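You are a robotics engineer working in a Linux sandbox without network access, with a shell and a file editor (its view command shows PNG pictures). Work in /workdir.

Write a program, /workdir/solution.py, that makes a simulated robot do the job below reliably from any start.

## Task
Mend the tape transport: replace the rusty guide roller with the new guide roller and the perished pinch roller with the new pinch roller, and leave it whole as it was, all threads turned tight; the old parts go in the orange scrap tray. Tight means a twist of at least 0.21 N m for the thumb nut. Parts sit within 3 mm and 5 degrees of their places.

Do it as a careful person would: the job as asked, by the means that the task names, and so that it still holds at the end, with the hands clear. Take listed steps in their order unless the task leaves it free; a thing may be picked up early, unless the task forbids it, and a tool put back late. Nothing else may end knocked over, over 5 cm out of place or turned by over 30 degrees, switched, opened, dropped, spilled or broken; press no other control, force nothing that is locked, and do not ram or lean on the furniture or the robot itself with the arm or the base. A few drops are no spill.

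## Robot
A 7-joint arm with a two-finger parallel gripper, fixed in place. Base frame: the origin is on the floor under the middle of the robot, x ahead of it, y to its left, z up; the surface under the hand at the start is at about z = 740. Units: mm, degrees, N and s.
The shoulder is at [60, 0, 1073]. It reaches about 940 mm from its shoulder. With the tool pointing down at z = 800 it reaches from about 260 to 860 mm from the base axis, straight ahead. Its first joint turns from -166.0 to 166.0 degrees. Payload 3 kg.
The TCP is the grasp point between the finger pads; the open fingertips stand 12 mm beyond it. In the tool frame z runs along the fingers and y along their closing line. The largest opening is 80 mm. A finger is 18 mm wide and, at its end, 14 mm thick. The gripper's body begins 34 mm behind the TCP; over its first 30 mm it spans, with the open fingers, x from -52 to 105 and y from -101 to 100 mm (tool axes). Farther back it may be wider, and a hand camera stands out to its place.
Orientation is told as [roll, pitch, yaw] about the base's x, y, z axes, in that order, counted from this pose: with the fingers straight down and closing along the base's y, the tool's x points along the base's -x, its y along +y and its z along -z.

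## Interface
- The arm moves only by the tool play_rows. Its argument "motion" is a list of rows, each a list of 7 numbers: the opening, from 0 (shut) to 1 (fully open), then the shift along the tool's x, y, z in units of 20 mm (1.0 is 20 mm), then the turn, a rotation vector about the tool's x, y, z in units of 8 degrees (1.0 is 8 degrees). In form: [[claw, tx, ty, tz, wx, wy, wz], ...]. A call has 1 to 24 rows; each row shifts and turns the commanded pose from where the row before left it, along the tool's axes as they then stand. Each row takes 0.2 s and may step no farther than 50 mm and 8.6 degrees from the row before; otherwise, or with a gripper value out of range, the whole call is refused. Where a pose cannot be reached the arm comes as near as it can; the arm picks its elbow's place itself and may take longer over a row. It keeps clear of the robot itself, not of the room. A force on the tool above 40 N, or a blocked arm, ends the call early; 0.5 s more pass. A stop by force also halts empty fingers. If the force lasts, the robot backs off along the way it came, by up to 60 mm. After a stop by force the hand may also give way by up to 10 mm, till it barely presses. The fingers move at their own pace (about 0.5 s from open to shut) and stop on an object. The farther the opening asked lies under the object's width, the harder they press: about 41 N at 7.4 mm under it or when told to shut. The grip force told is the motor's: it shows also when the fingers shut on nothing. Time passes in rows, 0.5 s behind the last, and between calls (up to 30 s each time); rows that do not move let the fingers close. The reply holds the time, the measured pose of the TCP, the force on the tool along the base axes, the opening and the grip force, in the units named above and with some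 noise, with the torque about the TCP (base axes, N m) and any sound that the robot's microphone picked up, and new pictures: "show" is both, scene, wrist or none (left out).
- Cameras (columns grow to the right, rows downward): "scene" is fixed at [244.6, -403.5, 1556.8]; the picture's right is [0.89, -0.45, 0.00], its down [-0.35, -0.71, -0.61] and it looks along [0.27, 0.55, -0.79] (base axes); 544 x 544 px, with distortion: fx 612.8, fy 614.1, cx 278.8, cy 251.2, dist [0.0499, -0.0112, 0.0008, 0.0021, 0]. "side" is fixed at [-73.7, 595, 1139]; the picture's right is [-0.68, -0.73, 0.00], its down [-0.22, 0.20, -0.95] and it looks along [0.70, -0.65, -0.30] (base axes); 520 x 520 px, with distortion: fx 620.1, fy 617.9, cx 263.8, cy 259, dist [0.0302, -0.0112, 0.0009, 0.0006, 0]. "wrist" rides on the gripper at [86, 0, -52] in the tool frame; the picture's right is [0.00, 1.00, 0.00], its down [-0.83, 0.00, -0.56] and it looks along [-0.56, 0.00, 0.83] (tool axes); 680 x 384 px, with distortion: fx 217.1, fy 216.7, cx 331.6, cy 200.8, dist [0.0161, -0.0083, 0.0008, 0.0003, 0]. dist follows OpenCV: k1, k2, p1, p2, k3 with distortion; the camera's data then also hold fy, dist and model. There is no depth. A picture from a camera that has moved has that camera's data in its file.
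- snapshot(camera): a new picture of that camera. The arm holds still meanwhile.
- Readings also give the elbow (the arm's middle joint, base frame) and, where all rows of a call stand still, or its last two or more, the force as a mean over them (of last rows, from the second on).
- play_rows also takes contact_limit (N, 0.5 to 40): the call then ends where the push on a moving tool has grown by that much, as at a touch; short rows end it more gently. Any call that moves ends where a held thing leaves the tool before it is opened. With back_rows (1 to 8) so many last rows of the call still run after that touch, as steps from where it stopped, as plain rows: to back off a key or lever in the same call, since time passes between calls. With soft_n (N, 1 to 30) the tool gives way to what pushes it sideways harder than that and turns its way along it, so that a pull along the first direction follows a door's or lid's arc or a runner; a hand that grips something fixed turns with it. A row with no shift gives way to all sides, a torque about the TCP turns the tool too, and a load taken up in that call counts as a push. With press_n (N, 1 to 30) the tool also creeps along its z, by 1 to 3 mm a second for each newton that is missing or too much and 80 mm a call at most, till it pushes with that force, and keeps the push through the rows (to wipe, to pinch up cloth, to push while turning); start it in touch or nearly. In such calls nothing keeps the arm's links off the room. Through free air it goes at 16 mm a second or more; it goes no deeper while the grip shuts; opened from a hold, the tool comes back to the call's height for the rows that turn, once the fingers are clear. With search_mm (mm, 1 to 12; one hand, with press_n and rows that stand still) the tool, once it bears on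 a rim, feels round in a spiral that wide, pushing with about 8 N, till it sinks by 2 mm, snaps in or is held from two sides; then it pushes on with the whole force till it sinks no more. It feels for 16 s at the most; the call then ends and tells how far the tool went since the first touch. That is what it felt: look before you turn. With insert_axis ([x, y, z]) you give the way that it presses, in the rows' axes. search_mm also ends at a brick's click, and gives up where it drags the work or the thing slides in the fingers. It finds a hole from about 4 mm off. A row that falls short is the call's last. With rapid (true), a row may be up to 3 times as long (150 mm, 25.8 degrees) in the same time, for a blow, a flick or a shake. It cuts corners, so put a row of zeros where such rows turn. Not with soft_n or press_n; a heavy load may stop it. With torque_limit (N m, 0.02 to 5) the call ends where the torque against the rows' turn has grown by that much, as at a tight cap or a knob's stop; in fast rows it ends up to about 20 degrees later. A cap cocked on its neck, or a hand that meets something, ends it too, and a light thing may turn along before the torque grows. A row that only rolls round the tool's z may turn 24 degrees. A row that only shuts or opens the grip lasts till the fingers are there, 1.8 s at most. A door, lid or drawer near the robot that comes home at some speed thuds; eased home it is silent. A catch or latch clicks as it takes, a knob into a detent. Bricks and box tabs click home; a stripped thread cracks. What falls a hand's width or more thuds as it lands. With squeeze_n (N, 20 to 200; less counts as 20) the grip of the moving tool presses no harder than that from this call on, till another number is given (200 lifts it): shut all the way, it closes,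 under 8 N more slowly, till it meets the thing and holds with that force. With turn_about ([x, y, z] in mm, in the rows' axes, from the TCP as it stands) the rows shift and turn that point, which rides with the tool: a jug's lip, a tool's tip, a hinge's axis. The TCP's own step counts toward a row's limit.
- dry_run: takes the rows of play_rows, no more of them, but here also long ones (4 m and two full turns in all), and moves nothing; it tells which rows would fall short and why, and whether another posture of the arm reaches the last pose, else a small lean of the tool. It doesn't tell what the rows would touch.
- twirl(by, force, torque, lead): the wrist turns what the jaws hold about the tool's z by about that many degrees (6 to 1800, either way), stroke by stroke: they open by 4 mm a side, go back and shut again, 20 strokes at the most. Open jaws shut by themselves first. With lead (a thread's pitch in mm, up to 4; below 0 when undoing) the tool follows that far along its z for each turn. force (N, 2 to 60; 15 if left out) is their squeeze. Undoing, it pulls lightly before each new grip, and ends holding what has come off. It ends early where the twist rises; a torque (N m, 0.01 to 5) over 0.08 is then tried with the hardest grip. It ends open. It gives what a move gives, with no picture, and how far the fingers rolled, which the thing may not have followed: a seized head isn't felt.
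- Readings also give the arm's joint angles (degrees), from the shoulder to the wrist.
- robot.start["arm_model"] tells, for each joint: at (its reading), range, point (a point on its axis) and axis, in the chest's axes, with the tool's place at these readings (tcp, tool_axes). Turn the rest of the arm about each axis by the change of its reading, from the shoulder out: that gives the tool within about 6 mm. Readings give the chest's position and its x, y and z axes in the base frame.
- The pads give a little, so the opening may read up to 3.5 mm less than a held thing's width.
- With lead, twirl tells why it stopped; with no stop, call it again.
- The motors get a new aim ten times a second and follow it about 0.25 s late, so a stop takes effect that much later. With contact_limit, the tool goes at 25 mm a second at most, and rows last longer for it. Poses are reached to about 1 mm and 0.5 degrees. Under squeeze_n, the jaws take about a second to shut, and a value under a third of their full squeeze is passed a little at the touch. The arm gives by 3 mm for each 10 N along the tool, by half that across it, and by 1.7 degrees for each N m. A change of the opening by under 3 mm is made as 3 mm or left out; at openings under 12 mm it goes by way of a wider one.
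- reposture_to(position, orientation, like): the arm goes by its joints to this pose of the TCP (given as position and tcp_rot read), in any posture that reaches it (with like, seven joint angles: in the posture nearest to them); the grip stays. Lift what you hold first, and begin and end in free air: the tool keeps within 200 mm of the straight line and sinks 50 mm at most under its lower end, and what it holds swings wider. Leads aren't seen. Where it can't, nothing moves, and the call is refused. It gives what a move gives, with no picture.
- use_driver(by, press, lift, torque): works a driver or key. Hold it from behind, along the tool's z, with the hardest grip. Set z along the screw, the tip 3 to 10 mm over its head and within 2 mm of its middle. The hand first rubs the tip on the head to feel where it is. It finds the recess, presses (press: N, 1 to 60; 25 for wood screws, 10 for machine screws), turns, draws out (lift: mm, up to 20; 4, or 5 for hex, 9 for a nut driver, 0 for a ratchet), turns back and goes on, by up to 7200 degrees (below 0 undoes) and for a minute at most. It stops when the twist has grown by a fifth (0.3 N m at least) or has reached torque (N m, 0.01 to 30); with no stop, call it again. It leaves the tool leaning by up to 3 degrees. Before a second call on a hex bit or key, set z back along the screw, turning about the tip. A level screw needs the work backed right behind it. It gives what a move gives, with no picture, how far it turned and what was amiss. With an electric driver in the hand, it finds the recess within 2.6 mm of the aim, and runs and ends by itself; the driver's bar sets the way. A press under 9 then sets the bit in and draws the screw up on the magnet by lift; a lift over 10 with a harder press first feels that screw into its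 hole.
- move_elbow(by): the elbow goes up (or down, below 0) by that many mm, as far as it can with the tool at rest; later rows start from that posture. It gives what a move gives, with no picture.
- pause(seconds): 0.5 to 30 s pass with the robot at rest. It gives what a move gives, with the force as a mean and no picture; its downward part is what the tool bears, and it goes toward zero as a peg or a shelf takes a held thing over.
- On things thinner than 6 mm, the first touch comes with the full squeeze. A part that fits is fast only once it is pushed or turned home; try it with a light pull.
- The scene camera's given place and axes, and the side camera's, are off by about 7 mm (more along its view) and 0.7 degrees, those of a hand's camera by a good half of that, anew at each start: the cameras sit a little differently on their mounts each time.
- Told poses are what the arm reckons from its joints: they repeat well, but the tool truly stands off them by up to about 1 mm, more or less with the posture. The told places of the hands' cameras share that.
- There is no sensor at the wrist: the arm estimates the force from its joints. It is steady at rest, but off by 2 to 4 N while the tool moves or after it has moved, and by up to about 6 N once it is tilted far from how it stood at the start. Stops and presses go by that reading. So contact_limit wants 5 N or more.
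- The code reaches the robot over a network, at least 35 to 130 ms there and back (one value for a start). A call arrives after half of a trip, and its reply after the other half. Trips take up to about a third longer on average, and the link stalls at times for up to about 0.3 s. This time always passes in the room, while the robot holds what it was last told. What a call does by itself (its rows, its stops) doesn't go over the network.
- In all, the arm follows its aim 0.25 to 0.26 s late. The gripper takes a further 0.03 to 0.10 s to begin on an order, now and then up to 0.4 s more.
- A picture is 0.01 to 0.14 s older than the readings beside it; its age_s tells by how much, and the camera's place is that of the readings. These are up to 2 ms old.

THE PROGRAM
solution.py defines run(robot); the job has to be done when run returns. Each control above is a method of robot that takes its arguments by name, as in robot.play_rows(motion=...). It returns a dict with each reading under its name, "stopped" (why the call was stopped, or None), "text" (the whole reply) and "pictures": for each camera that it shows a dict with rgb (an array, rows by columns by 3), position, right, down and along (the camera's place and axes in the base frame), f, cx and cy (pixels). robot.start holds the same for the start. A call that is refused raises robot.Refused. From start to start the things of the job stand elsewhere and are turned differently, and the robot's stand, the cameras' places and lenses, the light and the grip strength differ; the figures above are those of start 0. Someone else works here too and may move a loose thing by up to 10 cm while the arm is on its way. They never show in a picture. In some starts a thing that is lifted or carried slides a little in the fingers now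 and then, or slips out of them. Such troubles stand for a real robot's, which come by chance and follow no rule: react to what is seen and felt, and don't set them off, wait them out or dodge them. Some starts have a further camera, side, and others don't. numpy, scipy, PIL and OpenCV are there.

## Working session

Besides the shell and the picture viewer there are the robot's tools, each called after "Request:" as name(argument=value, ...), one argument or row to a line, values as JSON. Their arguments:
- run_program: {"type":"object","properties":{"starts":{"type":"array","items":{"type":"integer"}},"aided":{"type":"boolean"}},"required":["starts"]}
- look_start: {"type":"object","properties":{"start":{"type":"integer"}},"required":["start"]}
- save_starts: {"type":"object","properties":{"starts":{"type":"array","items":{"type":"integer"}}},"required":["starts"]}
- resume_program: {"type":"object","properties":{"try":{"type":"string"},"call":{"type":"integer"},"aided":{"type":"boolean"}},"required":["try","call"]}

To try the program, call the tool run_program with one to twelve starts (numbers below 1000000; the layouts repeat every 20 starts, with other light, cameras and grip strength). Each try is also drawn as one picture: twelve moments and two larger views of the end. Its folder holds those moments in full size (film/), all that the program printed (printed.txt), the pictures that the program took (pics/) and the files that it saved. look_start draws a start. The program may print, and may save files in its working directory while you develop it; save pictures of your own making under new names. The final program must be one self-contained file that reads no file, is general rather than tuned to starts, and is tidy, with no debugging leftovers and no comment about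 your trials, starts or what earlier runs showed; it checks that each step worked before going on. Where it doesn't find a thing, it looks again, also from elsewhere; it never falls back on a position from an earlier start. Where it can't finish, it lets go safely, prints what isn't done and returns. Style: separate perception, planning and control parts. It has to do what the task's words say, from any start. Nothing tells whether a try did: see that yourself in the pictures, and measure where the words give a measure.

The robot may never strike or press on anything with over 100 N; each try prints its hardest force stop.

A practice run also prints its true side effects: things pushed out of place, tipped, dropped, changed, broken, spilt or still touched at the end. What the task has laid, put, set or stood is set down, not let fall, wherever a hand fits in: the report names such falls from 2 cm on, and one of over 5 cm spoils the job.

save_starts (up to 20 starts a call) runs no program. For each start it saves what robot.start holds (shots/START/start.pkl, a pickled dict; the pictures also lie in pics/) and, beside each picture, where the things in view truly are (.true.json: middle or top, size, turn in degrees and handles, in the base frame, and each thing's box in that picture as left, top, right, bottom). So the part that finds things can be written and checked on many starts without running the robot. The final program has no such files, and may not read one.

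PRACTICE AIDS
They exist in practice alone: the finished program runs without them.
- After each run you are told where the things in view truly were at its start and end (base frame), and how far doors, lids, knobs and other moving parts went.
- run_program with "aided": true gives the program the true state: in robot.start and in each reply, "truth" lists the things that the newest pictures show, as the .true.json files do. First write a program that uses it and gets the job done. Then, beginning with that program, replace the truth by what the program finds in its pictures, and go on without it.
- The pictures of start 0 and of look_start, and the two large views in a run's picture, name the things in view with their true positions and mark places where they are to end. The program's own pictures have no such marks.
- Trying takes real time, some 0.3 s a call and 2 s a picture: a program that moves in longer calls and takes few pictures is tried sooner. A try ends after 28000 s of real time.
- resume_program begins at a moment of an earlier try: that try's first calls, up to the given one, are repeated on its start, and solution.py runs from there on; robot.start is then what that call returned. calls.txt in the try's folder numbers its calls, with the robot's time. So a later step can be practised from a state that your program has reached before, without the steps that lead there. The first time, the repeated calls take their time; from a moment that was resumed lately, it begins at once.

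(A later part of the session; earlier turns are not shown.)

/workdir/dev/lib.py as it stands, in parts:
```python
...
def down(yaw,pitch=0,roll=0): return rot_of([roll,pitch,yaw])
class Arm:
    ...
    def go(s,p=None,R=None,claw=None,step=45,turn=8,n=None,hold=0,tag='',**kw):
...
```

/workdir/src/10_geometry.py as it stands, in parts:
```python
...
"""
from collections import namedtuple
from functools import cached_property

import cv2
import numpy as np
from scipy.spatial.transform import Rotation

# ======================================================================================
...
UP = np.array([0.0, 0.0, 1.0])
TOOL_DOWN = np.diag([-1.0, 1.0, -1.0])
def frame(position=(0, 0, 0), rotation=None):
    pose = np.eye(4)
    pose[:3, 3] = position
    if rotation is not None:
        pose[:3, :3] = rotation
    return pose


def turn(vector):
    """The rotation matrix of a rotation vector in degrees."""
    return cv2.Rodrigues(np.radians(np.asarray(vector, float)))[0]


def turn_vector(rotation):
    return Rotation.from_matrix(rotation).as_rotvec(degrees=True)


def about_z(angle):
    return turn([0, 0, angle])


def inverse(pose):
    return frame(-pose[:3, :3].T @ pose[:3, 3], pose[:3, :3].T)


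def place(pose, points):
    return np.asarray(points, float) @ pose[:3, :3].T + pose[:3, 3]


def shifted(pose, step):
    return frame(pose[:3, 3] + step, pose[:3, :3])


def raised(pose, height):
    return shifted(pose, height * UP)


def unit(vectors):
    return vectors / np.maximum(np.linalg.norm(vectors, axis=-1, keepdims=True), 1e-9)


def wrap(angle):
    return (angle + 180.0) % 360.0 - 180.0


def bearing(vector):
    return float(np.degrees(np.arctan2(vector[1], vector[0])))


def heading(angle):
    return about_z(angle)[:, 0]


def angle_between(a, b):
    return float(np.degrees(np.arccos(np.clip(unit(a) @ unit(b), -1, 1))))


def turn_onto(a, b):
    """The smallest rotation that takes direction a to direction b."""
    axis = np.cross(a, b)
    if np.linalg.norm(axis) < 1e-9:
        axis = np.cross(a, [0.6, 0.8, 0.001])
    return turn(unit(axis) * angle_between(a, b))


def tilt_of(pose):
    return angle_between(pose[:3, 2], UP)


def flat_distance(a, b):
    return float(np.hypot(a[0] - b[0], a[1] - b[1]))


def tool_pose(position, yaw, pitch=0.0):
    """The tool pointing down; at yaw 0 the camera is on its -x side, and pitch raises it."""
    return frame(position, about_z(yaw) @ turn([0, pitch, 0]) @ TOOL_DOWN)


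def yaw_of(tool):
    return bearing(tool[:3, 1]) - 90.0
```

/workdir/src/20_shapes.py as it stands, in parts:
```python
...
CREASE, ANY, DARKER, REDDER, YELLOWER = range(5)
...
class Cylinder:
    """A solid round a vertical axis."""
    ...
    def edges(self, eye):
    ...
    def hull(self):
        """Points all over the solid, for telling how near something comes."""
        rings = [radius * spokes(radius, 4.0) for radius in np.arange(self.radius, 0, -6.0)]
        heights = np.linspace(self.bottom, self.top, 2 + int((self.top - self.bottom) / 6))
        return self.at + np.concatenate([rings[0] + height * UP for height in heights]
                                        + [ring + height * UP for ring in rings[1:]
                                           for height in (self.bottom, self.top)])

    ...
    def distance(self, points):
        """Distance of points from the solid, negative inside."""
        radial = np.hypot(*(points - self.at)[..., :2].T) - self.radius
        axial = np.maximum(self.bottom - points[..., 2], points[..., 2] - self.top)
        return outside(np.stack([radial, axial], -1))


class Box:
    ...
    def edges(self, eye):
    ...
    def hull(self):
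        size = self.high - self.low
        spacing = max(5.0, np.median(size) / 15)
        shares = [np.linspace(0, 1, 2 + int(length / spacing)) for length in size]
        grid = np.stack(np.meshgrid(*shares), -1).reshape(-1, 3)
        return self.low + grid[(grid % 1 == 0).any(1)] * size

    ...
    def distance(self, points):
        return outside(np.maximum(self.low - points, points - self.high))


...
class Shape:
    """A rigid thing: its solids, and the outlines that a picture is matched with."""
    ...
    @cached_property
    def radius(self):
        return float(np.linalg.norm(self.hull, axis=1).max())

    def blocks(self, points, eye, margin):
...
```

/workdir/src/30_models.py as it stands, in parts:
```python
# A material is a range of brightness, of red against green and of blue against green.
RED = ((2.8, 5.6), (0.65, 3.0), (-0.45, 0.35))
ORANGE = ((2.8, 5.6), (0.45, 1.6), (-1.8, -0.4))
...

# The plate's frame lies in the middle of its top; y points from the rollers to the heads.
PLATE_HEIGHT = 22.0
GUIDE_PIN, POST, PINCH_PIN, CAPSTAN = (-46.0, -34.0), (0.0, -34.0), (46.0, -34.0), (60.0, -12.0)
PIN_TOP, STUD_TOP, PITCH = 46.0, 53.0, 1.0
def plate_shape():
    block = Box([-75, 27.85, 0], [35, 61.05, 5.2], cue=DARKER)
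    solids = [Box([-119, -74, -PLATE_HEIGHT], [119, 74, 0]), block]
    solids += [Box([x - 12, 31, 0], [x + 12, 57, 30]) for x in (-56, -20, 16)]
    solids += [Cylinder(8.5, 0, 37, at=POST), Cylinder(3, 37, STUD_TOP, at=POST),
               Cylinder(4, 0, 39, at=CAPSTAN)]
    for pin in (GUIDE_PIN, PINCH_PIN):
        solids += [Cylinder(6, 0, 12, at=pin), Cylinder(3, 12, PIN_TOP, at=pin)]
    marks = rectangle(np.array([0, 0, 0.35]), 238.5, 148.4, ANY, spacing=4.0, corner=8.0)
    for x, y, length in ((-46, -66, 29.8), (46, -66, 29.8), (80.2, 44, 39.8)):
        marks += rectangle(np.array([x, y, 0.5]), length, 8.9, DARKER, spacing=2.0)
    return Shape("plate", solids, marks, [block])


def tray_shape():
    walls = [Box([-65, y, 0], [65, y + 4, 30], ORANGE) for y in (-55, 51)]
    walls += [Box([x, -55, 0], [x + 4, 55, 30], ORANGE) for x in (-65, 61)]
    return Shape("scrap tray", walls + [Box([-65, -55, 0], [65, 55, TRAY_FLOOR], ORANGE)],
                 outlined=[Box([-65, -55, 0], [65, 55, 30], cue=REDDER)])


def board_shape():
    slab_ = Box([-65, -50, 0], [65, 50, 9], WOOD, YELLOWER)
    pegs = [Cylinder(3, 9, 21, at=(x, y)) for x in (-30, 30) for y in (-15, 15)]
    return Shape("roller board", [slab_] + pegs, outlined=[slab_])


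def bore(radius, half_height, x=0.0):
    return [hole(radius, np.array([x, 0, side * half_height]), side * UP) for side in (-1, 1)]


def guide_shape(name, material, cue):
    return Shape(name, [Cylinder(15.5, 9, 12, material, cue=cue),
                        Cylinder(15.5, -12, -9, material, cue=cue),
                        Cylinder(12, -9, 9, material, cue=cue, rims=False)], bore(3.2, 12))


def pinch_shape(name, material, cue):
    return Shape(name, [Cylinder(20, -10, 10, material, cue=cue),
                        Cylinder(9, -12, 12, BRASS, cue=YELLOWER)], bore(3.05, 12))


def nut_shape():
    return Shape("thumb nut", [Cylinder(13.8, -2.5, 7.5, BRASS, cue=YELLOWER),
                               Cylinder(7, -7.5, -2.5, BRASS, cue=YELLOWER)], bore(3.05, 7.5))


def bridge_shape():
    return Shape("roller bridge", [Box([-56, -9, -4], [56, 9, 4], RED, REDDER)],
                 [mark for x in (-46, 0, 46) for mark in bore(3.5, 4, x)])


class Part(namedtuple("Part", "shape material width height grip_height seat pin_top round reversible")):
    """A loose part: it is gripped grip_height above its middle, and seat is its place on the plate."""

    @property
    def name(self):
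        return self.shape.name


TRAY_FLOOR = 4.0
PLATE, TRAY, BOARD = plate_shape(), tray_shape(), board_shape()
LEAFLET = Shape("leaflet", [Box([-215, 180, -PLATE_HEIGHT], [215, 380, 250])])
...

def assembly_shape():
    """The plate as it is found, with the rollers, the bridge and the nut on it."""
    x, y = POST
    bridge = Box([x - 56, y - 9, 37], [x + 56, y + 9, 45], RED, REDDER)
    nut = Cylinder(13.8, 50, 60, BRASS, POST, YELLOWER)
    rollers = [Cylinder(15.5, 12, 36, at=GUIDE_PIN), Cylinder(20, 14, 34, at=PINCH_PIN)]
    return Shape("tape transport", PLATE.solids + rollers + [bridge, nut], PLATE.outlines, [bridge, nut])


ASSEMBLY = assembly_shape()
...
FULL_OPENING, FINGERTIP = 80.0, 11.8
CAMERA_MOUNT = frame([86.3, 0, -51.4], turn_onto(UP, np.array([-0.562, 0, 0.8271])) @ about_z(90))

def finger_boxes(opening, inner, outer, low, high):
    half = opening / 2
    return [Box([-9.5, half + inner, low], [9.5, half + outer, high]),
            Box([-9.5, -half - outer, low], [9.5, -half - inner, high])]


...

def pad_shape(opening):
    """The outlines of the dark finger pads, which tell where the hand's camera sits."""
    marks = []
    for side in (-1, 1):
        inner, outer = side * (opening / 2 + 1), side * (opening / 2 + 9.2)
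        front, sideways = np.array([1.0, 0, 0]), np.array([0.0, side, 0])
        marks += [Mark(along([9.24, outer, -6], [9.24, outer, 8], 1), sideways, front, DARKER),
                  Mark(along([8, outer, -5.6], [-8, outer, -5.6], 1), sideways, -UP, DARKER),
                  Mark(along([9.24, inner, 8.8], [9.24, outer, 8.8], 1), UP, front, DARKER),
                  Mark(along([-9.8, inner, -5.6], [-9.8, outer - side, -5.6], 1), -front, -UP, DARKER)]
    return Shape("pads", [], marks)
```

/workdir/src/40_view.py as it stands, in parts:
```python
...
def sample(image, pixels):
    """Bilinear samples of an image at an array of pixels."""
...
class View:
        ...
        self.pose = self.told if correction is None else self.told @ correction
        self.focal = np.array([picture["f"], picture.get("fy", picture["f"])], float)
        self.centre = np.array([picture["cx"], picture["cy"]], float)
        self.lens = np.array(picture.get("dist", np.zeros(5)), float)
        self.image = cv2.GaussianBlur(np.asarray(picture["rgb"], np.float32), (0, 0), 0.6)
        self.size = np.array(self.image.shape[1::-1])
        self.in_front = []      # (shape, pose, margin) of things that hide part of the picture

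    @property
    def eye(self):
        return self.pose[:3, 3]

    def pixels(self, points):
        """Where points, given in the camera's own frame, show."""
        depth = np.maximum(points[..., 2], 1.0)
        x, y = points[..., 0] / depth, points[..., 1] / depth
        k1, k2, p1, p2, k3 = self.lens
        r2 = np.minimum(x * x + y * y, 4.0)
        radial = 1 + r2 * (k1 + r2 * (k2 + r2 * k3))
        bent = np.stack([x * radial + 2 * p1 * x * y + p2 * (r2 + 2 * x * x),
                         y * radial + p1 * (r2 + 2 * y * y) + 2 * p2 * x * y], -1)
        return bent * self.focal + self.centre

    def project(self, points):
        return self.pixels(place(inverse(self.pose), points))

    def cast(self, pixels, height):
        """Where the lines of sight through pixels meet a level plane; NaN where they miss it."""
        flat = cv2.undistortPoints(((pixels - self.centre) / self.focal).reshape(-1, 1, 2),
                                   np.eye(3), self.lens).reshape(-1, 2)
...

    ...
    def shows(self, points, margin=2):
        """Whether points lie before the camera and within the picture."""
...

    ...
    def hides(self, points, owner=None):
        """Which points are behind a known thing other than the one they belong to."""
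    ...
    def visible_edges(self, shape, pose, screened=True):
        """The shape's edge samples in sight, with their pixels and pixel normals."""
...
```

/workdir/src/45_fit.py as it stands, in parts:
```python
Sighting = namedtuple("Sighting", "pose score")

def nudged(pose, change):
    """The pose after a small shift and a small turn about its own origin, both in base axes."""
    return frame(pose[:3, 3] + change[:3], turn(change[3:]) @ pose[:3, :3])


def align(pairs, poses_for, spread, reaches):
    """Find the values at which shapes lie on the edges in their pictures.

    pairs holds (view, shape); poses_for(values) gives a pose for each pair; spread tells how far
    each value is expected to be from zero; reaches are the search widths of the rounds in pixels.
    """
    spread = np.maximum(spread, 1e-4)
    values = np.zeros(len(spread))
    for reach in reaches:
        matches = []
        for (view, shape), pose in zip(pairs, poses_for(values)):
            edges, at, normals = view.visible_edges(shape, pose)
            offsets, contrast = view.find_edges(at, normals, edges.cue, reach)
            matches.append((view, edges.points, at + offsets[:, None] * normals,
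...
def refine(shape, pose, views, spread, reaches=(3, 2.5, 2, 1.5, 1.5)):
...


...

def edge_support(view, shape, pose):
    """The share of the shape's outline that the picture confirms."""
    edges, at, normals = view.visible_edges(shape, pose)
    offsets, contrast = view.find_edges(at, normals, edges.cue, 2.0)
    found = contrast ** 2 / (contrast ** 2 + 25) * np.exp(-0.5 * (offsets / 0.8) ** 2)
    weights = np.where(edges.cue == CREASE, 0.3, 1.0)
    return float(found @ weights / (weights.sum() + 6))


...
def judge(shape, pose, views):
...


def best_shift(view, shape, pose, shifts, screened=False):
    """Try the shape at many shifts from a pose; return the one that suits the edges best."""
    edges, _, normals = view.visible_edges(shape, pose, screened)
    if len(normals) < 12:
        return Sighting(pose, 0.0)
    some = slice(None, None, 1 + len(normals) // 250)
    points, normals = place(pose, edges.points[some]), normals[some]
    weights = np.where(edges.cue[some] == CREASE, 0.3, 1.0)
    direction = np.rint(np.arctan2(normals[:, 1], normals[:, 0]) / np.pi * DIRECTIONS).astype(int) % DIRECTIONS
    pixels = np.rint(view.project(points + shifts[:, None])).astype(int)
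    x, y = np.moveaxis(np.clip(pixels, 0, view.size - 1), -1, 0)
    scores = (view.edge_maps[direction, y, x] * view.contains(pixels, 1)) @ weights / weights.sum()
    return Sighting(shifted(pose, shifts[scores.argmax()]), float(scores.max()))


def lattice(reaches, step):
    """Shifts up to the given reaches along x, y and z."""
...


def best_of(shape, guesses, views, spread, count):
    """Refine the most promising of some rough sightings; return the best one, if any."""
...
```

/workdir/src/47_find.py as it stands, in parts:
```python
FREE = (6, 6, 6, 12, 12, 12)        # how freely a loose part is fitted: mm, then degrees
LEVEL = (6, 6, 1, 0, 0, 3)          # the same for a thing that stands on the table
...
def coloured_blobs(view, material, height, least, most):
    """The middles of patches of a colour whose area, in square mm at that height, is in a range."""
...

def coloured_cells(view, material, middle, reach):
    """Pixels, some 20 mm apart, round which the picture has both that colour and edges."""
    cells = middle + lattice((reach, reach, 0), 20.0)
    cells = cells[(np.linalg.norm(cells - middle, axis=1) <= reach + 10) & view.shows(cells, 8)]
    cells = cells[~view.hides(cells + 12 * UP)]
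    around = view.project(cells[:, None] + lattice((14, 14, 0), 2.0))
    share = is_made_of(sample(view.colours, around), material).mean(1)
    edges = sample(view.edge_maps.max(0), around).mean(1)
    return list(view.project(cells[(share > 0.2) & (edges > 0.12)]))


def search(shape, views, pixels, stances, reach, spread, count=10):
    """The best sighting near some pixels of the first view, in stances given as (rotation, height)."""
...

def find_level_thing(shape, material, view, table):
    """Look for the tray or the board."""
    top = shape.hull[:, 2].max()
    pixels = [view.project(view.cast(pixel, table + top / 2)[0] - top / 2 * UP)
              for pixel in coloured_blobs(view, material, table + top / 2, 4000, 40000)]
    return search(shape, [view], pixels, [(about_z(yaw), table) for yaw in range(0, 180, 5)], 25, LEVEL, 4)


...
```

View /workdir/pics/m.png

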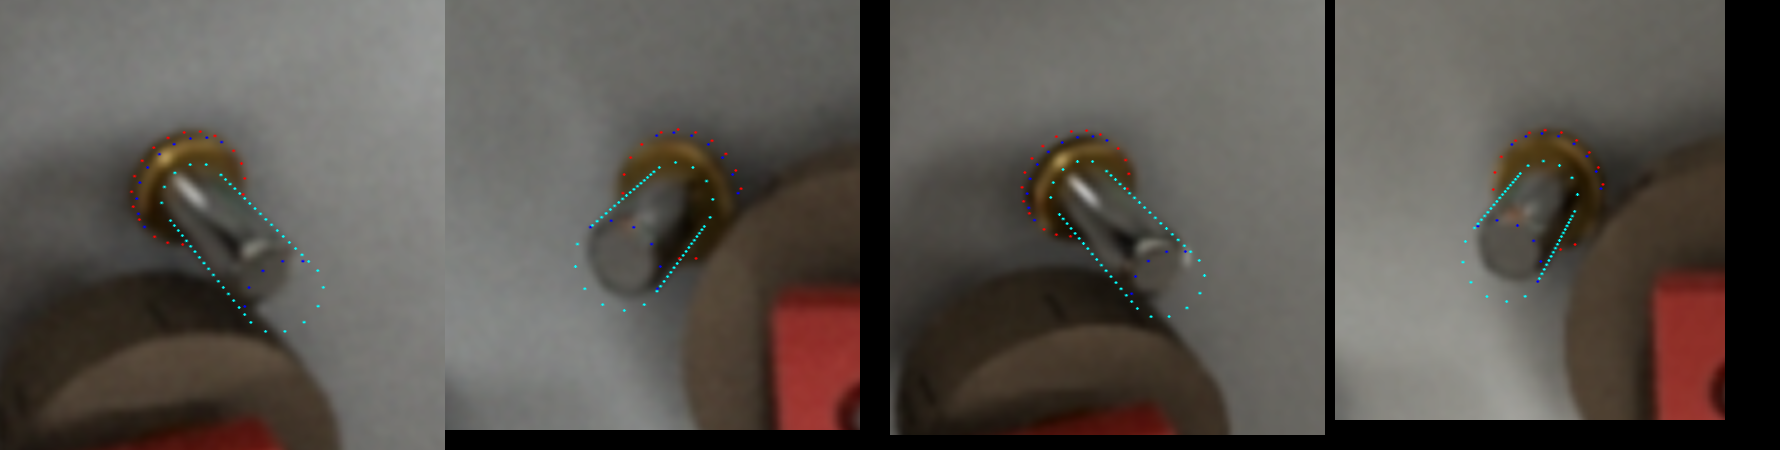

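```bash
cd /workdir && python - <<'E'
s=open('src/30_models.py').read()
a=s.index("RED = (("); b=s.index("# The plate's frame")
s=s[:a]+'''RED = ((2.8, 5.6), (0.68, 3.0), (-0.45, 0.35))
ORANGE = ((2.8, 5.6), (0.42, 1.6), (-1.9, -0.4))
BRASS = ((3.1, 5.6), (0.02, 0.47), (-1.4, -0.48))
WOOD = ((3.9, 5.6), (0.06, 0.40), (-0.65, -0.22))
BLACK = ((0.0, 4.25), (-0.13, 0.15), (-0.24, 0.15))
BROWN = ((3.1, 4.8), (0.08, 0.38), (-0.45, -0.10))
RUST = ((2.8, 4.8), (0.36, 0.74), (-0.65, -0.14))
STEEL = ((3.9, 5.7), (-0.10, 0.17), (-0.24, 0.12))

'''+s[b:]
s=s.replace("(60.0, -12.0)","(58.3, -9.7)").replace("Cylinder(4, 0, 39, at=CAPSTAN)]","Cylinder(3.5, 0, 37, at=CAPSTAN), Cylinder(7, 0, 4, at=CAPSTAN)]")
s=s.replace('''    slab_ = Box([-65, -50, 0], [65, 50, 9], WOOD, YELLOWER)
    pegs = [Cylinder(3, 9, 21, at=(x, y)) for x in (-30, 30) for y in (-15, 15)]
    return Shape("roller board", [slab_] + pegs, outlined=[slab_])''','''    """The board's outline doesn't tell which way round it lies, so pegs are allowed for both ways."""
    wood = Box([-65, -50, 0], [65, 50, BOARD_HEIGHT], WOOD, YELLOWER)
    pegs = [Cylinder(3, BOARD_HEIGHT, 21, at=(side * x, side * 10)) for side in (-1, 1) for x in (-34, 30)]
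    return Shape("roller board", [wood] + pegs, outlined=[wood])''')
s=s.replace("PLATE_HEIGHT = 22.0\n","PLATE_HEIGHT, BOARD_HEIGHT, TRAY_FLOOR = 22.0, 9.0, 4.0\n").replace("TRAY_FLOOR = 4.0\nPLATE,","PLATE,")
a=s.index("def guide_shape"); b=s.index("def pinch_shape")
s=s[:a]+'''def guide_shape(name, flanges, waist):
    return Shape(name, [Cylinder(15.5, 9, 12, flanges), Cylinder(15.5, -12, -9, flanges),
                        Cylinder(12, -9, 9, waist, rims=False)], bore(3.2, 12))


'''+s[b:]
a=s.index("class Part("); b=s.index("def assembly_shape")
s=s[:a]+'''@dataclass(frozen=True, eq=False)
class Part:
    """A part of the transport. Its frame lies in its middle, with z along its bore."""
    shape: Shape
    material: tuple
    width: float
    height: float
    grip_height: float      # how far above its middle the TCP takes it
    seat: np.ndarray        # its place in the plate's frame
    pin_top: float          # the height over the plate of the pin that it goes on
    round: bool = True
    reversible: bool = True

    @property
    def name(self):
        return self.shape.name


PLATE, TRAY, BOARD = plate_shape(), tray_shape(), board_shape()
LEAFLET = Shape("leaflet", [Box([-215, 180, -PLATE_HEIGHT], [215, 380, 250])])

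NEW_GUIDE = Part(guide_shape("new guide roller", STEEL, None), STEEL, 31, 24, 8.0,
                 frame([*GUIDE_PIN, 24]), PIN_TOP)
NEW_PINCH = Part(pinch_shape("new pinch roller", BLACK, DARKER), BLACK, 40, 24, 4.0,
                 frame([*PINCH_PIN, 24]), PIN_TOP)
OLD_GUIDE = replace(NEW_GUIDE, shape=guide_shape("rusty guide roller", RUST, RUST), material=RUST)
OLD_PINCH = replace(NEW_PINCH, shape=pinch_shape("perished pinch roller", BROWN, ANY), material=BROWN)
BRIDGE = Part(bridge_shape(), RED, 18, 8, 9.2, frame([*POST, 41]), STUD_TOP, round=False)
NUT = Part(nut_shape(), BRASS, 28, 15, 6.3, frame([*POST, 52.5]), STUD_TOP, reversible=False)
PARTS = (NEW_GUIDE, NEW_PINCH, OLD_GUIDE, OLD_PINCH, BRIDGE, NUT)


'''+s[b:]
a=s.index("def finger_boxes"); b=s.index("def pad_shape")
s=s[:a]+'''def finger_boxes(opening, margin):
    boxes = []
    for thickness, low, high in ((14, -8, FINGERTIP), (24, -40, -8)):
        near, far = opening / 2, opening / 2 + thickness + margin
        boxes += [Box([-9.5 - margin, a, low], [9.5 + margin, b, high]) for a, b in ((near, far), (-far, -near))]
    return boxes


def finger_shape(opening):
    return Shape("fingers", finger_boxes(opening, 0))


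@lru_cache(maxsize=None)
def hand_shape(opening, margin=0):
    """The fingers, the gripper's body, its camera and the wrist, widened by a margin."""
    body = [([-52, -101, -110], [52, 101, -34]), ([0, -32, -110], [110, 32, -34]),
            ([-65, -65, -260], [65, 65, -110])]
    return Shape("hand", finger_boxes(opening, margin)
                 + [Box(np.subtract(low, margin), np.add(high, margin)) for low, high in body])


'''+s[b:]
open('src/30_models.py','w').write(s)

s=open('src/10_geometry.py').read()
s=s.replace("from collections import namedtuple\nfrom functools import cached_property\n","from collections import namedtuple\nfrom copy import copy\nfrom dataclasses import dataclass, replace\nfrom functools import cached_property, lru_cache\n")
s=s.replace("import numpy as np\n","import numpy as np\nfrom scipy.optimize import least_squares\n")
s+='''

def nudged(pose, change):
    """The pose after a shift and a turn about its own origin, both in the outer axes."""
    return frame(pose[:3, 3] + change[:3], turn(change[3:]) @ pose[:3, :3])


def difference(pose, origin):
    """The nudge that takes origin to pose."""
    return np.r_[pose[:3, 3] - origin[:3, 3], turn_vector(pose[:3, :3] @ origin[:3, :3].T)]


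def straight(start, goal, step, turn_step=8.0):
    """Evenly spaced poses that lead from start, left out, to goal."""
    change = difference(goal, start)
    count = int(np.ceil(max(np.linalg.norm(change[:3]) / step, np.linalg.norm(change[3:]) / turn_step, 1)))
    return [nudged(start, change * (k + 1) / count) for k in range(count)]
'''
open('src/10_geometry.py','w').write(s)

s=open('src/20_shapes.py').read()
s=s.replace('''    def radius(self):
        return float(np.linalg.norm(self.hull, axis=1).max())
''','''    def bounds(self):
        return self.hull.min(0), self.hull.max(0)

    def underside(self, pose):
        """The height of the shape's lowest point."""
        return float((self.hull @ pose[2, :3]).min() + pose[2, 3])
''')
open('src/20_shapes.py','w').write(s)

s=open('src/40_view.py').read()
s=s.replace('''    def pixels(self, points):''','''    def relative_to(self, origin):
        """The same view with everything told in another frame."""
        view, back = copy(self), inverse(origin)
        view.pose = back @ self.pose
        view.in_front = [(shape, back @ pose, margin) for shape, pose, margin in self.in_front]
        return view

    def pixels(self, points):''')
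s=s.replace('''    def pixels(self, points):''','''    @property
    def tool(self):
        """For the hand's camera: where the tool stood."""
        return self.told @ inverse(CAMERA_MOUNT)

    def pixels(self, points):''',1)
open('src/40_view.py','w').write(s)

s=open('src/45_fit.py').read()
a=s.index("def nudged"); b=s.index("def align")
s=s[:a]+s[b:]
s=s.replace('''    weights = np.where(edges.cue == CREASE, 0.3, 1.0)
    return float(found @ weights / (weights.sum() + 6))''','''    weights = edge_weights(edges)
    whole = edge_weights(view.visible_edges(shape, pose, screened=False)[0]).sum()
    return float(found @ weights / max(weights.sum(), 0.5 * whole, 20.0))''')
s=s.replace('''def edge_support(''','''def edge_weights(edges):
    return np.where(edges.cue == CREASE, 0.3, 1.0)


def edge_support(''')
s=s.replace("weights = np.where(edges.cue[some] == CREASE, 0.3, 1.0)","weights = edge_weights(edges)[some]")
open('src/45_fit.py','w').write(s)

s=open('src/47_find.py').read()
s=s.replace('''def coloured_cells(view, material, middle, reach):
    """Pixels, some 20 mm apart, round which the picture has both that colour and edges."""''','''def likely_cells(view, part, middle, reach):
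    """Pixels, some 20 mm apart, round which the picture has both the part's colour and edges."""''')
s=s.replace("~view.hides(cells + 12 * UP)]","~view.hides(cells + 30 * UP, part.shape)]").replace("sample(view.colours, around), material)","sample(view.colours, around), part.material)")
s=s.replace("    return list(view.project(cells[(share > 0.2)","    return list(view.project(cells[(share > 0.15)")
a=s.index("def find_level_thing")
s=s[:a]+'''def track_level_thing(shape, pose, view, reach=6.0):
    """Fit a thing that stands on the table near the pose at which it was last seen."""
    guess = best_shift(view, shape, pose, lattice((reach, reach, 0), 1.0), screened=True)
    return judge(shape, refine(shape, guess.pose, [view], LEVEL), [view])


def find_plate(pose, view):
    """Look for the plate, whatever is on it, in a wide area round a former pose."""
    shifts = lattice((130, 130, 0), 3.0)
    guesses = [best_shift(view, PLATE, nudged(pose, np.r_[0, 0, 0, 0, 0, yaw]), shifts) for yaw in range(-45, 46, 3)]
    return best_of(PLATE, guesses, [view], LEVEL, 5)


def find_level_thing(shape, view, table):
    """Look for the tray or the board anywhere in the picture."""
    half = shape.bounds[1][2] / 2
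    pixels = [view.project(view.cast(pixel, table + half)[0] - half * UP)
              for pixel in coloured_blobs(view, shape.solids[0].material, table + half, 3000, 40000)]
    return search(shape, [view], pixels, [(about_z(yaw), table) for yaw in range(0, 180, 5)], 30, LEVEL, 4)


def resting_stances(part, floors):
    """Ways in which a part may stand, lean or lie on floors of the given heights."""
    if part.round:
        tilts = (0, 25, 55, 90) if part.reversible else (0, 30, 65, 100, 145, 180)
        rotations = [about_z(yaw) @ turn([tilt, 0, 0]) for tilt in tilts
                     for yaw in range(0, 360, 45 if 0 < tilt < 180 else 360)]
    else:
        rotations = [about_z(yaw) @ turn([tilt, 0, 0]) for tilt in (0, 90) for yaw in range(0, 180, 5)]
    return [(rotation, floor - part.shape.underside(frame(rotation=rotation)))
            for floor in floors for rotation in rotations]


def polished(part, sighting, view):
    """Try fits from other tilts near a sighting, and keep the best."""
    if sighting is None:
        return None
    pose = upright(part, sighting.pose)
    starts = [frame(pose[:3, 3], turn_onto(pose[:3, 2], UP) @ pose[:3, :3])]
    starts += [nudged(pose, np.r_[0, 0, 0, 14 * heading(way)]) for way in range(0, 360, 90)]
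    shifts = lattice((3, 3, 3), 1.0)
    fits = [refine(part.shape, best_shift(view, part.shape, start, shifts, screened=True).pose, [view], FREE)
            for start in starts]
    best = max([sighting] + [judge(part.shape, fit, [view]) for fit in fits], key=lambda one: one.score)
    return best._replace(pose=upright(part, best.pose))


def track_part(part, pose, view):
    """Fit a part near the pose at which it is expected."""
    guess = best_shift(view, part.shape, pose, lattice((7, 7, 3), 1.0), screened=True)
    return polished(part, judge(part.shape, refine(part.shape, guess.pose, [view], FREE), [view]), view)


def find_part(part, view, middle, reach, floors):
    """Look for a loose part, however it lies, within reach of a point."""
    if part.round:
        pixels = likely_cells(view, part, np.array([*middle[:2], floors[0] + part.height / 2]), reach)
    else:
        pixels = [pixel for pixel in coloured_blobs(view, part.material, floors[0], 300, 8000)
                  if flat_distance(view.cast(pixel, floors[0])[0], middle) < reach + 60]
    stances = resting_stances(part, floors)
    return polished(part, search(part.shape, [view], pixels, stances, 11 if part.round else 30, FREE), view)


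def squared(part, held):
    """A pose in the tool's frame, centred between the pads and turned as their faces would leave it."""
    closing = np.array([0.0, 1.0, 0.0])
    if part.round:
        normal = unit(closing - (closing @ held[:3, 2]) * held[:3, 2])
    else:
        normal = max((side * held[:3, k] for k in (1, 2) for side in (-1, 1)), key=lambda axis: axis @ closing)
    return frame(held[:3, 3] * [1, 0, 1], turn_onto(normal, closing) @ held[:3, :3])


def find_held(part, view, expected):
    """How a part sits in the fingers, in the tool's frame."""
    view = view.relative_to(view.tool)
    shifts = lattice((9, 0, 9), 0.75)
    guesses = [best_shift(view, part.shape, nudged(squared(part, expected), np.r_[0, 0, 0, 0, pitch, 0]),
                          shifts, screened=True) for pitch in (0, -4, 4, -9, 9, -16, 16, -25, 25, -36, 36)]
    return best_of(part.shape, guesses, [view], (3, 0.7, 3, 3, 6, 2), 4)


def calibrate(views, plate, opening):
    """From pictures of the transport: how the hand's camera is off its told place, and the plate's pose."""
    def seen_at(view, pose, values):
        return view.told @ inverse(nudged(np.eye(4), values[:6])) @ inverse(view.told) @ pose

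    def plate_at(values):
        return nudged(plate, np.r_[values[6:9], 0, 0, values[9]])

    fits = [refine(ASSEMBLY, best_shift(view, ASSEMBLY, plate, lattice((18, 18, 18), 1.8), screened=True).pose,
                   [view], (5, 5, 5, 1, 1, 1), (4, 3, 2, 2, 1.5)) for view in views]
    corners = lattice((80, 80, 0), 80.0)
    spread = np.array([5, 5, 5, 0.5, 0.5, 0.5, 20, 20, 10, 5])

    def mismatch(values):
        return np.concatenate([(place(seen_at(view, plate_at(values), values), corners) - place(fit, corners)).ravel()
                               for view, fit in zip(views, fits)] + [values / spread])

    rough = least_squares(mismatch, np.zeros(10), loss="soft_l1").x
    bare = [copy(view) for view in views]
    for view in bare:
        view.in_front = []
    pairs = [(view, ASSEMBLY) for view in views] + [(view, pad_shape(opening)) for view in bare]

    def poses_for(change):
        values = rough + change
        return ([seen_at(view, plate_at(values), values) for view in views]
                + [seen_at(view, view.tool, values) for view in views])

    change = align(pairs, poses_for, spread, (5, 4, 3, 2, 2, 1.5, 1.5))
    support = [edge_support(view, shape, pose) for (view, shape), pose in zip(pairs, poses_for(change))]
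    score = min(min(support[:len(views)]), np.mean(support[len(views):]))
    return nudged(np.eye(4), (rough + change)[:6]), Sighting(plate_at(rough + change), score)


class BareTable:
    """A map of where the table top has been seen to be bare."""
    STEP, REACH = 5.0, 450.0

    def __init__(self, plate, view):
        span = np.arange(-self.REACH, self.REACH + 1, self.STEP)
        grid = np.stack(np.meshgrid(span, span, [-PLATE_HEIGHT], indexing="ij"), -1)[:, :, 0]
        self.plate, self.cells = plate, place(plate, grid)
        beyond = np.maximum(np.abs(grid[..., 0]) - 120, np.abs(grid[..., 1]) - 75)
        around = self.cells[(beyond > 15) & (beyond < 60) & view.shows(self.cells)]
        self.colour = np.median(sample(view.colours, view.project(around)), axis=0)
        self.bare = np.zeros(grid.shape[:2], bool)
        self.rooms = np.zeros(grid.shape[:2])

    def add(self, view):
        alike = (np.abs(sample(view.colours, view.project(self.cells)) - self.colour) < (0.6, 0.07, 0.09)).all(-1)
        self.bare |= alike & view.shows(self.cells) & (np.linalg.norm(self.cells - view.eye, axis=-1) < 520)
        even = cv2.medianBlur(self.bare.astype(np.uint8), 3)
        self.rooms = self.STEP * cv2.distanceTransform(np.pad(even, 1), cv2.DIST_L2, 5)[1:-1, 1:-1]

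    def room(self, points):
        """How far points are from anything that isn't bare table."""
        index = np.rint((place(inverse(self.plate), points)[:, :2] + self.REACH) / self.STEP).astype(int)
        return self.rooms[tuple(np.clip(index, 0, len(self.rooms) - 1).T)]

    def spots(self, room):
        return self.cells[::3, ::3][self.rooms[::3, ::3] >= room]
'''
open('src/47_find.py','w').write(s)
s=open('src/30_models.py').read()
s=s.replace('''PLATE, TRAY, BOARD = plate''','''def upright(part, pose, up=UP):
    """The pose, named so that the part's z points upward if it looks the same either way up."""
    if part.reversible and pose[:3, 2] @ up < 0:
        return pose @ np.diag([1.0, -1.0, -1.0, 1.0])
    return pose


PLATE, TRAY, BOARD = plate''')
open('src/30_models.py','w').write(s)
E
cat > src/60_plan.py <<'E'


# ======================================================================================
# Planning
# ======================================================================================

YAW_WINDOW = (-100.0, 190.0)    # the hand's yaws, counted from its bearing, that the wrist takes freely
NEAREST, FARTHEST = 300.0, 800.0
TRAVEL_GAP = 14.0               # how far the hand and its load pass from other things
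TRAVEL_HEIGHT = 34.0            # and how far above the table
FINGER_PLAY = 10.0              # how much wider than a part the fingers open
MOST_SKEW = 9.0                 # a part that sits more askew in the fingers is taken afresh


class Scene:
    """Where the things on the table are believed to be."""

    def __init__(self, plate):
        self.table = plate[2, 3] - PLATE_HEIGHT
        self.poses = {PLATE: plate, LEAFLET: plate}
        for part in (OLD_GUIDE, OLD_PINCH, BRIDGE, NUT):
            self.poses[part.shape] = self.seat(part)

    @property
    def plate(self):
        return self.poses[PLATE]

    def seat(self, part):
        return self.plate @ part.seat

    def move(self, shape, pose):
        """Note a thing's new pose; parts on the plate or in the tray go along with these."""
        if shape in (PLATE, TRAY) and shape in self.poses:
            step = pose @ inverse(self.poses[shape])
            for part in PARTS:
                if self.is_over(part, shape):
                    self.poses[part.shape] = step @ self.poses[part.shape]
        self.poses[shape] = pose

    def is_over(self, part, shape, margin=0.0):
        """Whether the part's middle lies within the thing's outline, widened by a margin."""
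        if part.shape not in self.poses:
            return False
        middle = place(inverse(self.poses[shape]), self.poses[part.shape][:3, 3])
        return bool((np.abs(middle[:2]) < shape.bounds[1][:2] + margin).all())

    def off_seat(self, part):
        """How far a part is from its seat: sideways, upward and by turn."""
        pose = upright(part, inverse(self.seat(part)) @ self.poses[part.shape])
        spin = 0.0 if part.round else abs(wrap(2 * bearing(pose[:3, 0]))) / 2
        return float(np.hypot(*pose[:2, 3])), float(pose[2, 3]), max(tilt_of(pose), spin)

    def is_on_pin(self, part):
        sideways, upward, turned = self.off_seat(part)
        return sideways < 3.5 and turned < 10 and part.seat[2, 3] + upward - part.height / 2 < part.pin_top + 1

    def is_seated(self, part):
        sideways, upward, turned = self.off_seat(part)
        return sideways < 2.5 and abs(upward) < 2.2 and turned < 5

    def is_scrapped(self, part):
        return self.is_over(part, TRAY, -12.0) and self.poses[part.shape][2, 3] < self.table + 36

    def is_set_aside(self, part):
        return not self.is_over(part, PLATE, 12.0)


class Obstacles:
    """The things of a scene, other than the one that is handled, as a cloud of points."""

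    def __init__(self, scene, handled=None):
        self.table = scene.table
        self.points = np.concatenate([place(pose, shape.hull) for shape, pose in scene.poses.items()
                                      if shape is not handled])

    def gap(self, shape, pose, most=20.0):
        """The distance from a shape to the nearest thing, the table apart."""
        local = place(inverse(pose), self.points)
        low, high = shape.bounds
        near = local[((local > low - most) & (local < high + most)).all(1)]
        return float(shape.distance(near).min(initial=most))

    def crowding(self, tool, opening):
        """A cost for how tightly the hand is hemmed in; infinite where it doesn't fit."""
        if hand_shape(opening).underside(tool) > self.table + 0.9:
            for margin, cost in ((9, 0.0), (6, 8.0), (4, 25.0), (2, 70.0)):
                if self.gap(hand_shape(opening, margin), tool, 2.0) > 0.7:
                    return cost
        return np.inf

    def lowest_clear(self, tool, loads, height):
        """The least height, from the given one up, at which the tool's loads may travel."""
        def raised_to(z):
            return [(shape, raised(tool, z - tool[2, 3]) @ offset) for shape, offset in loads]

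        lowest = min(shape.underside(pose) for shape, pose in raised_to(height))
        height += max(0.0, self.table + TRAVEL_HEIGHT - lowest)
        while min(self.gap(shape, pose) for shape, pose in raised_to(height)) < TRAVEL_GAP:
            height += 4.0
        return height


def wound_yaw(tool):
    """The tool's yaw, counted the way that the wrist is wound."""
    middle = bearing(tool[:3, 3]) + np.mean(YAW_WINDOW)
    return middle + wrap(yaw_of(tool) - middle)


def yaw_cost(tool, present):
    """A cost for the wrist's turn to a pose; infinite outside its window."""
    yaw = wound_yaw(tool)
    within = YAW_WINDOW[0] <= yaw - bearing(tool[:3, 3]) <= YAW_WINDOW[1]
    return 0.04 * abs(yaw - wound_yaw(present)) if within else np.inf


def cheapest(options, extra_cost, usable):
    """The best of some (cost, tool pose) options that is usable, with an extra cost added to each."""
    waiting = sorted((option for option in options if np.isfinite(option[0])), key=lambda option: -option[0])
    priced = []
    while waiting or priced:
        if priced and (not waiting or priced[-1][0] <= waiting[-1][0]):
            tool = priced.pop()[1]
            if usable(tool):
                return tool
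        else:
            cost, tool = waiting.pop()
            cost += extra_cost(tool)
            if np.isfinite(cost):
                priced = sorted(priced + [(cost, tool)], key=lambda option: -option[0])
    return None


def sweep(start, goal, step):
    """Poses from start to goal, both included, that wind the wrist the way that it can go."""
    def numbers(tool):
        lean = turn_vector(about_z(-yaw_of(tool)) @ tool[:3, :3] @ TOOL_DOWN)
        return np.r_[tool[:3, 3], lean, wound_yaw(tool)]

    first, last = numbers(start), numbers(goal)
    change = last - first
    count = int(np.ceil(max(np.linalg.norm(change[:3]) / step, np.linalg.norm(change[3:]) / 15, 1)))
    return [frame(row[:3], about_z(row[6]) @ turn(row[3:6]) @ TOOL_DOWN) for row in np.linspace(first, last, count + 1)]


def plan_route(start, goal, loads, obstacles):
    """Corners of a way from start to goal: straight up, over whatever is between, and straight down."""
    poses = sweep(start, goal, 20.0)
    clear = [obstacles.lowest_clear(pose, loads, pose[2, 3]) for pose in poses]
    lifts = [height - pose[2, 3] for pose, height in zip(poses, clear)]
    needs = [height if lift > 0 else -np.inf for height, lift in zip(clear, lifts)]
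    route = [raised(pose, max(clear[k], *needs[max(k - 1, 0):k + 2]) - pose[2, 3]) for k, pose in enumerate(poses)]
    return route + [goal]


def viewpoint(point, height, yaw):
    """A tool pose above a point, drawn into the arm's reach; the yaw is counted from its bearing."""
    reach = np.clip(np.hypot(*point[:2]), NEAREST + 30, FARTHEST - 40 - 0.3 * height)
    return tool_pose(reach * heading(bearing(point)) + (point[2] + height) * UP, bearing(point) + yaw)


def opening_for(part):
    return part.width + FINGER_PLAY


def grasp_options(part, pose, present):
    """Tool poses that would take a part, with a cost for how badly it would then sit in the fingers."""
    if part.round:
        axis = pose[:3, 2] if tilt_of(pose) > 5 else UP
        top = axis * np.sign(axis[2] + 1e-9)
        yaws = list(range(0, 360, 10)) + [bearing(axis), bearing(axis) + 180]
        points = [(0.0, pose[:3, 3] + part.grip_height * top)]
    else:
        axis = max((side * pose[:3, k] for k in (1, 2) for side in (-1, 1)), key=lambda one: one[2])
        axis = axis if angle_between(axis, UP) > 2.5 else UP
        yaws = [bearing(pose[:3, 0]), bearing(pose[:3, 0]) + 180]
        points = [(1.5 * abs(x), pose[:3, 3] + part.grip_height * axis + x * pose[:3, 0]) for x in range(-36, 37, 12)]
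    for yaw in yaws:
        ahead, across, up = about_z(-yaw) @ axis
        roll, lean = abs(np.degrees(np.arcsin(across))), np.degrees(np.arctan2(ahead, up))
        if roll > (14 if part.round else 50):
            continue
        for pitch in {0.0, -8.0, -14.0} | {np.clip(lean, -35, 35) * share for share in (1 / 3, 2 / 3, 1)}:
            skew = wrap(2 * (pitch - lean)) / 2 if part.reversible else wrap(pitch - lean)
            unrightable = min(abs(wrap(skew + turns - 22)) for turns in ((0, 180) if part.reversible else (0,))) - 30
            cost = (6 * roll + 0.5 * abs(pitch) + min(2 * abs(skew), 30) + 40 * (abs(skew) > MOST_SKEW - 2)
                    + 2 * max(unrightable, 0))
            for offside, point in points:
                for lift in (0, 1, 2, 4, 6):
                    tool = tool_pose(point + lift * UP, yaw, pitch)
                    yield cost + offside + lift * 100 / part.height + yaw_cost(tool, present), tool


def plan_grasp(part, scene, present, usable):
    obstacles = Obstacles(scene, part.shape)
    return cheapest(grasp_options(part, scene.poses[part.shape], present),
                    lambda tool: obstacles.crowding(tool, opening_for(part)), usable)


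def skew_of(part, held):
    """By how much a held part's bore is off the tool's axis."""
    return angle_between(upright(part, held, -UP)[:3, 2], -UP)


def straightened(part, held):
    """A held part's pose without a skew too small to measure well; the mouth of its bore stays put."""
    held = upright(part, held, -UP)
    if skew_of(part, held) > (2.0 if part.round else 0.8):
        return held
    mouth = frame([0, 0, -part.height / 2])
    return frame((held @ mouth)[:3, 3], turn_onto(held[:3, 2], -UP) @ held[:3, :3]) @ inverse(mouth)


def seating_pose(part, held, scene, yaw):
    """The tool pose, at about that yaw, that has the held part on its seat."""
    back = inverse(straightened(part, held))
    spin = wrap(yaw - yaw_of(scene.seat(part) @ back))
    return scene.seat(part) @ frame(rotation=about_z(spin if part.round else 180 * round(spin / 180))) @ back


def plan_seating(part, held, scene, present, usable, yaws):
    obstacles = Obstacles(scene, part.shape)
    tools = [seating_pose(part, held, scene, yaw) for yaw in yaws]
    return cheapest([(yaw_cost(tool, present), tool) for tool in tools],
                    lambda tool: obstacles.crowding(tool, opening_for(part)), usable)


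def righting_lean(part, held):
    """The tool's lean, at yaw 0, in which a held part is best let go so as to come to rest upright."""
    def cost(lean):
        tool = frame(rotation=turn(lean) @ TOOL_DOWN)
        tilt = tilt_of(upright(part, tool @ held))
        drop = part.shape.underside(tool @ held) - hand_shape(opening_for(part), 2).underside(tool) + 1
        return 3 * max(tilt - 25, 0) + 0.2 * tilt + 0.1 * np.abs(lean).sum() + max(drop, 0) + 1e3 * (drop > 17)

    leans = [(0, pitch, 0) for pitch in range(-18, 70, 3)] + [(roll, 0, 0) for roll in range(-42, 43, 6)]
    return turn(min(leans, key=cost))


def standing_pose(part, held, rotation, spot):
    """The tool pose that has the held part over a spot, as low as the part and the hand allow."""
    tool = frame(spot - rotation @ held[:3, 3], rotation)
    lowest = min(part.shape.underside(tool @ held), hand_shape(opening_for(part)).underside(tool) - 1.0)
    return raised(tool, spot[2] - lowest)


def plan_standing(part, held, lean, spots, scene, present, usable, spot_cost):
    """Where to stand a held part, among some (cost, spot) options."""
    obstacles = Obstacles(scene, part.shape)
    options = []
    for yaw in bearing(scene.plate[:3, 0]) + np.arange(0, 360, 15):
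        tool = standing_pose(part, held, about_z(yaw) @ lean @ TOOL_DOWN, np.zeros(3))
        options += [(cost + yaw_cost(shifted(tool, spot), present), shifted(tool, spot)) for cost, spot in spots]

    def extra_cost(tool):
        pose = tool @ held
        cost = spot_cost(pose)
        if not np.isfinite(cost) or obstacles.gap(part.shape, raised(pose, 7.0), 8.0) < 4:
            return np.inf
        return cost + obstacles.crowding(tool, opening_for(part))

    return cheapest(options, extra_cost, usable)


def plan_setting_aside(part, held, scene, table, present, usable):
    """Stand a part on bare table, away from the table's edges and from other things."""
    spots = [(0.15 * flat_distance(spot, present[:3, 3]), spot) for spot in table.spots(25 + part.width / 2)
             if NEAREST + 10 < np.hypot(*spot[:2]) < FARTHEST - 80]
    spots = sorted(spots, key=lambda option: option[0])[:250]

    def spot_cost(pose):
        room = table.room(place(pose, part.shape.hull)).min()
        return 1.5 * max(45 - room, 0) if room >= 20 else np.inf

    return plan_standing(part, held, righting_lean(part, held), spots, scene, present, usable, spot_cost)


def plan_scrapping(part, held, scene, present, usable):
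    """Stand a roller toward one end of the tray, which leaves room for the other."""
    spots = [(0.4 * abs(abs(x) - 28) + 0.3 * abs(y), place(scene.poses[TRAY], [x, y, TRAY_FLOOR]))
             for x in range(-35, 36, 7) for y in range(-24, 25, 8)]
    others = [scene.poses[old.shape][:3, 3] for old in (OLD_GUIDE, OLD_PINCH)
              if old is not part and scene.is_scrapped(old)]

    def spot_cost(pose):
        return sum(2 * max(55 - flat_distance(pose[:3, 3], other), 0) for other in others)

    return plan_standing(part, held, np.eye(3), spots, scene, present, usable, spot_cost)
E
cat > src/70_arm.py <<'E'


# ======================================================================================
# Control
# ======================================================================================

SQUEEZE = 40.0      # on the nut the pads slip at this grip before the thread is harmed
TOUCH = 8.0         # the push that counts as a touch


class Mishap(Exception):
    """A step didn't go as planned, and may be tried again."""


class Stuck(Exception):
    """The job can't be finished."""


def row_between(start, goal, claw):
    step = inverse(start) @ goal
    return [round(float(value), 6) for value in (claw, *(step[:3, 3] / 20), *(turn_vector(step[:3, :3]) / 8))]


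class Arm:
    """Moves the tool through poses, and keeps track of its commanded pose and of what it holds."""

    def __init__(self, robot):
        self.robot, self.reply = robot, robot.start
        self.aim = self.pose
        self.claw = min(1.0, self.opening / FULL_OPENING)
        self.part = None        # the part in the fingers
        self.held = None        # and its pose in the tool's frame

    @property
    def pose(self):
        rotation = Rotation.from_euler("xyz", self.reply["tcp_rot"], degrees=True).as_matrix()
        return frame(self.reply["position"], rotation @ TOOL_DOWN)

    @property
    def opening(self):
        return self.reply["grip_width"]

    @property
    def twist(self):
        """The torque with which the hand tightens a right-hand thread under it."""
        return self.reply["torque"][2]

    def follow(self, poses, **limits):
        """Play a row to each pose; return whether the end was reached without a stop."""
        for first in range(0, len(poses), 24):
            chunk = [self.aim] + poses[first:first + 24]
            rows = [row_between(a, b, self.claw) for a, b in zip(chunk, chunk[1:])]
            self.reply = self.robot.play_rows(motion=rows, squeeze_n=SQUEEZE, **limits)
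            stopped = self.reply["stopped"]
            self.aim = self.pose if stopped else chunk[-1]
            if self.part is not None and (self.opening < 3 or "left the tool" in (stopped or "")):
                raise Mishap(f"the {self.part.name} left the fingers")
            if stopped:
                return False
        return True

    def pass_through(self, corners, step):
        """Move freely through some poses, with a halt wherever the way bends sharply."""
        poses, last, way = [], self.aim, np.zeros(3)
        for corner in corners:
            shift = corner[:3, 3] - last[:3, 3]
            if np.linalg.norm(shift) > 4:
                if way.any() and angle_between(way, shift) > 50:
                    poses.append(last)
                way = shift
            poses += straight(last, corner, step)
            last = corner
        if not self.follow(poses) or np.linalg.norm(self.pose[:3, 3] - last[:3, 3]) > 8:
            raise Mishap("the arm was stopped on its way")

    def shift(self, step):
        self.pass_through([shifted(self.aim, step)], 15.0)

    def feel(self, height, step=4.0, touch=TOUCH):
        """Move straight up or down by a height, or until a touch; return how much of it was left."""
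        goal = raised(self.aim, height)
        if self.follow(straight(self.aim, goal, step), contact_limit=touch):
            return 0.0
        return abs(goal[2, 3] - self.aim[2, 3])

    def home_in(self, goal, actual):
        """Take out most of the error between where the tool was seen to be and its goal."""
        self.aim = nudged(self.aim, 0.75 * difference(actual, self.aim))
        self.pass_through([goal], 10.0)

    def settle(self, goal):
        """Go to a nearby pose, and make up for it if the arm stops short of it."""
        self.pass_through([goal], 10.0)
        for _ in range(2):
            error = difference(self.pose, goal)
            if np.linalg.norm(error[:3]) < 1.0 and np.linalg.norm(error[3:]) < 0.7:
                break
            self.home_in(goal, self.pose)

    def roll(self, angle, lift, **limits):
        """Turn about the tool's own axis by a yaw, rising by lift on the way."""
        count = int(np.ceil(abs(angle) / 23.5))
        poses = [self.aim @ frame([0, 0, -lift * share], about_z(-angle * share))
                 for share in np.arange(1, count + 1) / count]
        return self.follow(poses, **limits)

    def open(self, opening):
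        self.part = self.held = None
        self.claw = min(1.0, opening / FULL_OPENING)
        self.follow([self.aim])

    def shut(self):
        self.claw = 0.0
        self.follow([self.aim])

    def reaches(self, goal):
        """Whether the arm can go to a pose from where it is."""
        if tilt_of(goal) > 178 and NEAREST < np.hypot(*goal[:2, 3]) < FARTHEST - 40:
            return True
        above = [raised(pose, 50.0) for pose in sweep(self.aim, goal, 60.0)]
        poses = [self.aim] + above[::1 + len(above) // 20] + [above[-1], goal]
        reply = self.robot.dry_run(motion=[row_between(a, b, self.claw) for a, b in zip(poses, poses[1:])])
        return "short" not in reply["text"]
E
cat > dev/e3.py <<'E'
import builtins
_f=open('log.txt','w')
def print(*a,**k): builtins.print(*a,file=_f,flush=True)
def run(robot):
    a=Arm(robot); a.say=lambda *x:None
    a.go([450,0,900],down(0))
    for p,R in (([400,0,790],down(0,55)),([400,0,790],down(90,55)),([400,0,790],down(180,55)),([600,0,790],down(0,-55)),([950,0,790],down(0)),([200,0,790],down(0))):
        r=robot.dry_run(motion=a.rows(np.array(p,float),R,1,n=8)); print({k:v for k,v in r.items() if k!='pictures'})
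    a.go([200,0,900],down(0)); print(a.last['text'],a.last['stopped'])
E
cat dev/lib.py > solution.py; echo >> solution.py; cat dev/e3.py >> solution.py
```

```text
(no output)
```

Request:
run_program(
  starts=[0],
  aided=true,
)

```text
start 0: the program ran to its end; ended at 5 s after 8 calls; force stops 0; side effects: none; picture: runs/013_start0/film.png
truly, at the start (base frame, mm): guide roller middle [509.0, 327.0, 761.0], turned 131.0 degrees; pinch roller middle [535.0, 250.0, 761.0], turned -90.0 degrees; roller bridge middle [501.0, 50.0, 803.0], turned -90.0 degrees; thumb nut middle [501.0, 50.0, 814.0], turned -90.0 degrees; rusty guide roller middle [501.0, 96.0, 786.0], turned -90.0 degrees; perished pinch roller middle [501.0, 4.0, 786.0], turned -90.0 degrees; orange scrap tray top [528.0, -192.0, 744.0], turned -87.0 degrees; roller board middle [525.0, 280.0, 750.0], turned -90.0 degrees; tape transport plate middle [535.0, 50.0, 777.0], turned -90.0 degrees
truly, at the end (base frame, mm): guide roller middle [509.0, 327.0, 761.0], turned 131.0 degrees; pinch roller middle [535.0, 250.0, 761.0], turned -90.0 degrees; roller bridge middle [501.0, 50.0, 803.0], turned -90.0 degrees; thumb nut middle [501.0, 50.0, 814.0], turned -90.0 degrees; rusty guide roller middle [501.0, 96.0, 786.0], turned -90.0 degrees; perished pinch roller middle [501.0, 4.0, 786.0], turned -90.0 degrees; orange scrap tray top [528.0, -192.0, 744.0], turned -87.0 degrees; tape transport plate middle [535.0, 50.0, 777.0], turned -90.0 degrees; scrap tray middle [528.0, -192.0, 755.0], turned -87.0 degrees; roller board middle [525.0, 280.0, 750.0], turned -90.0 degrees
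```

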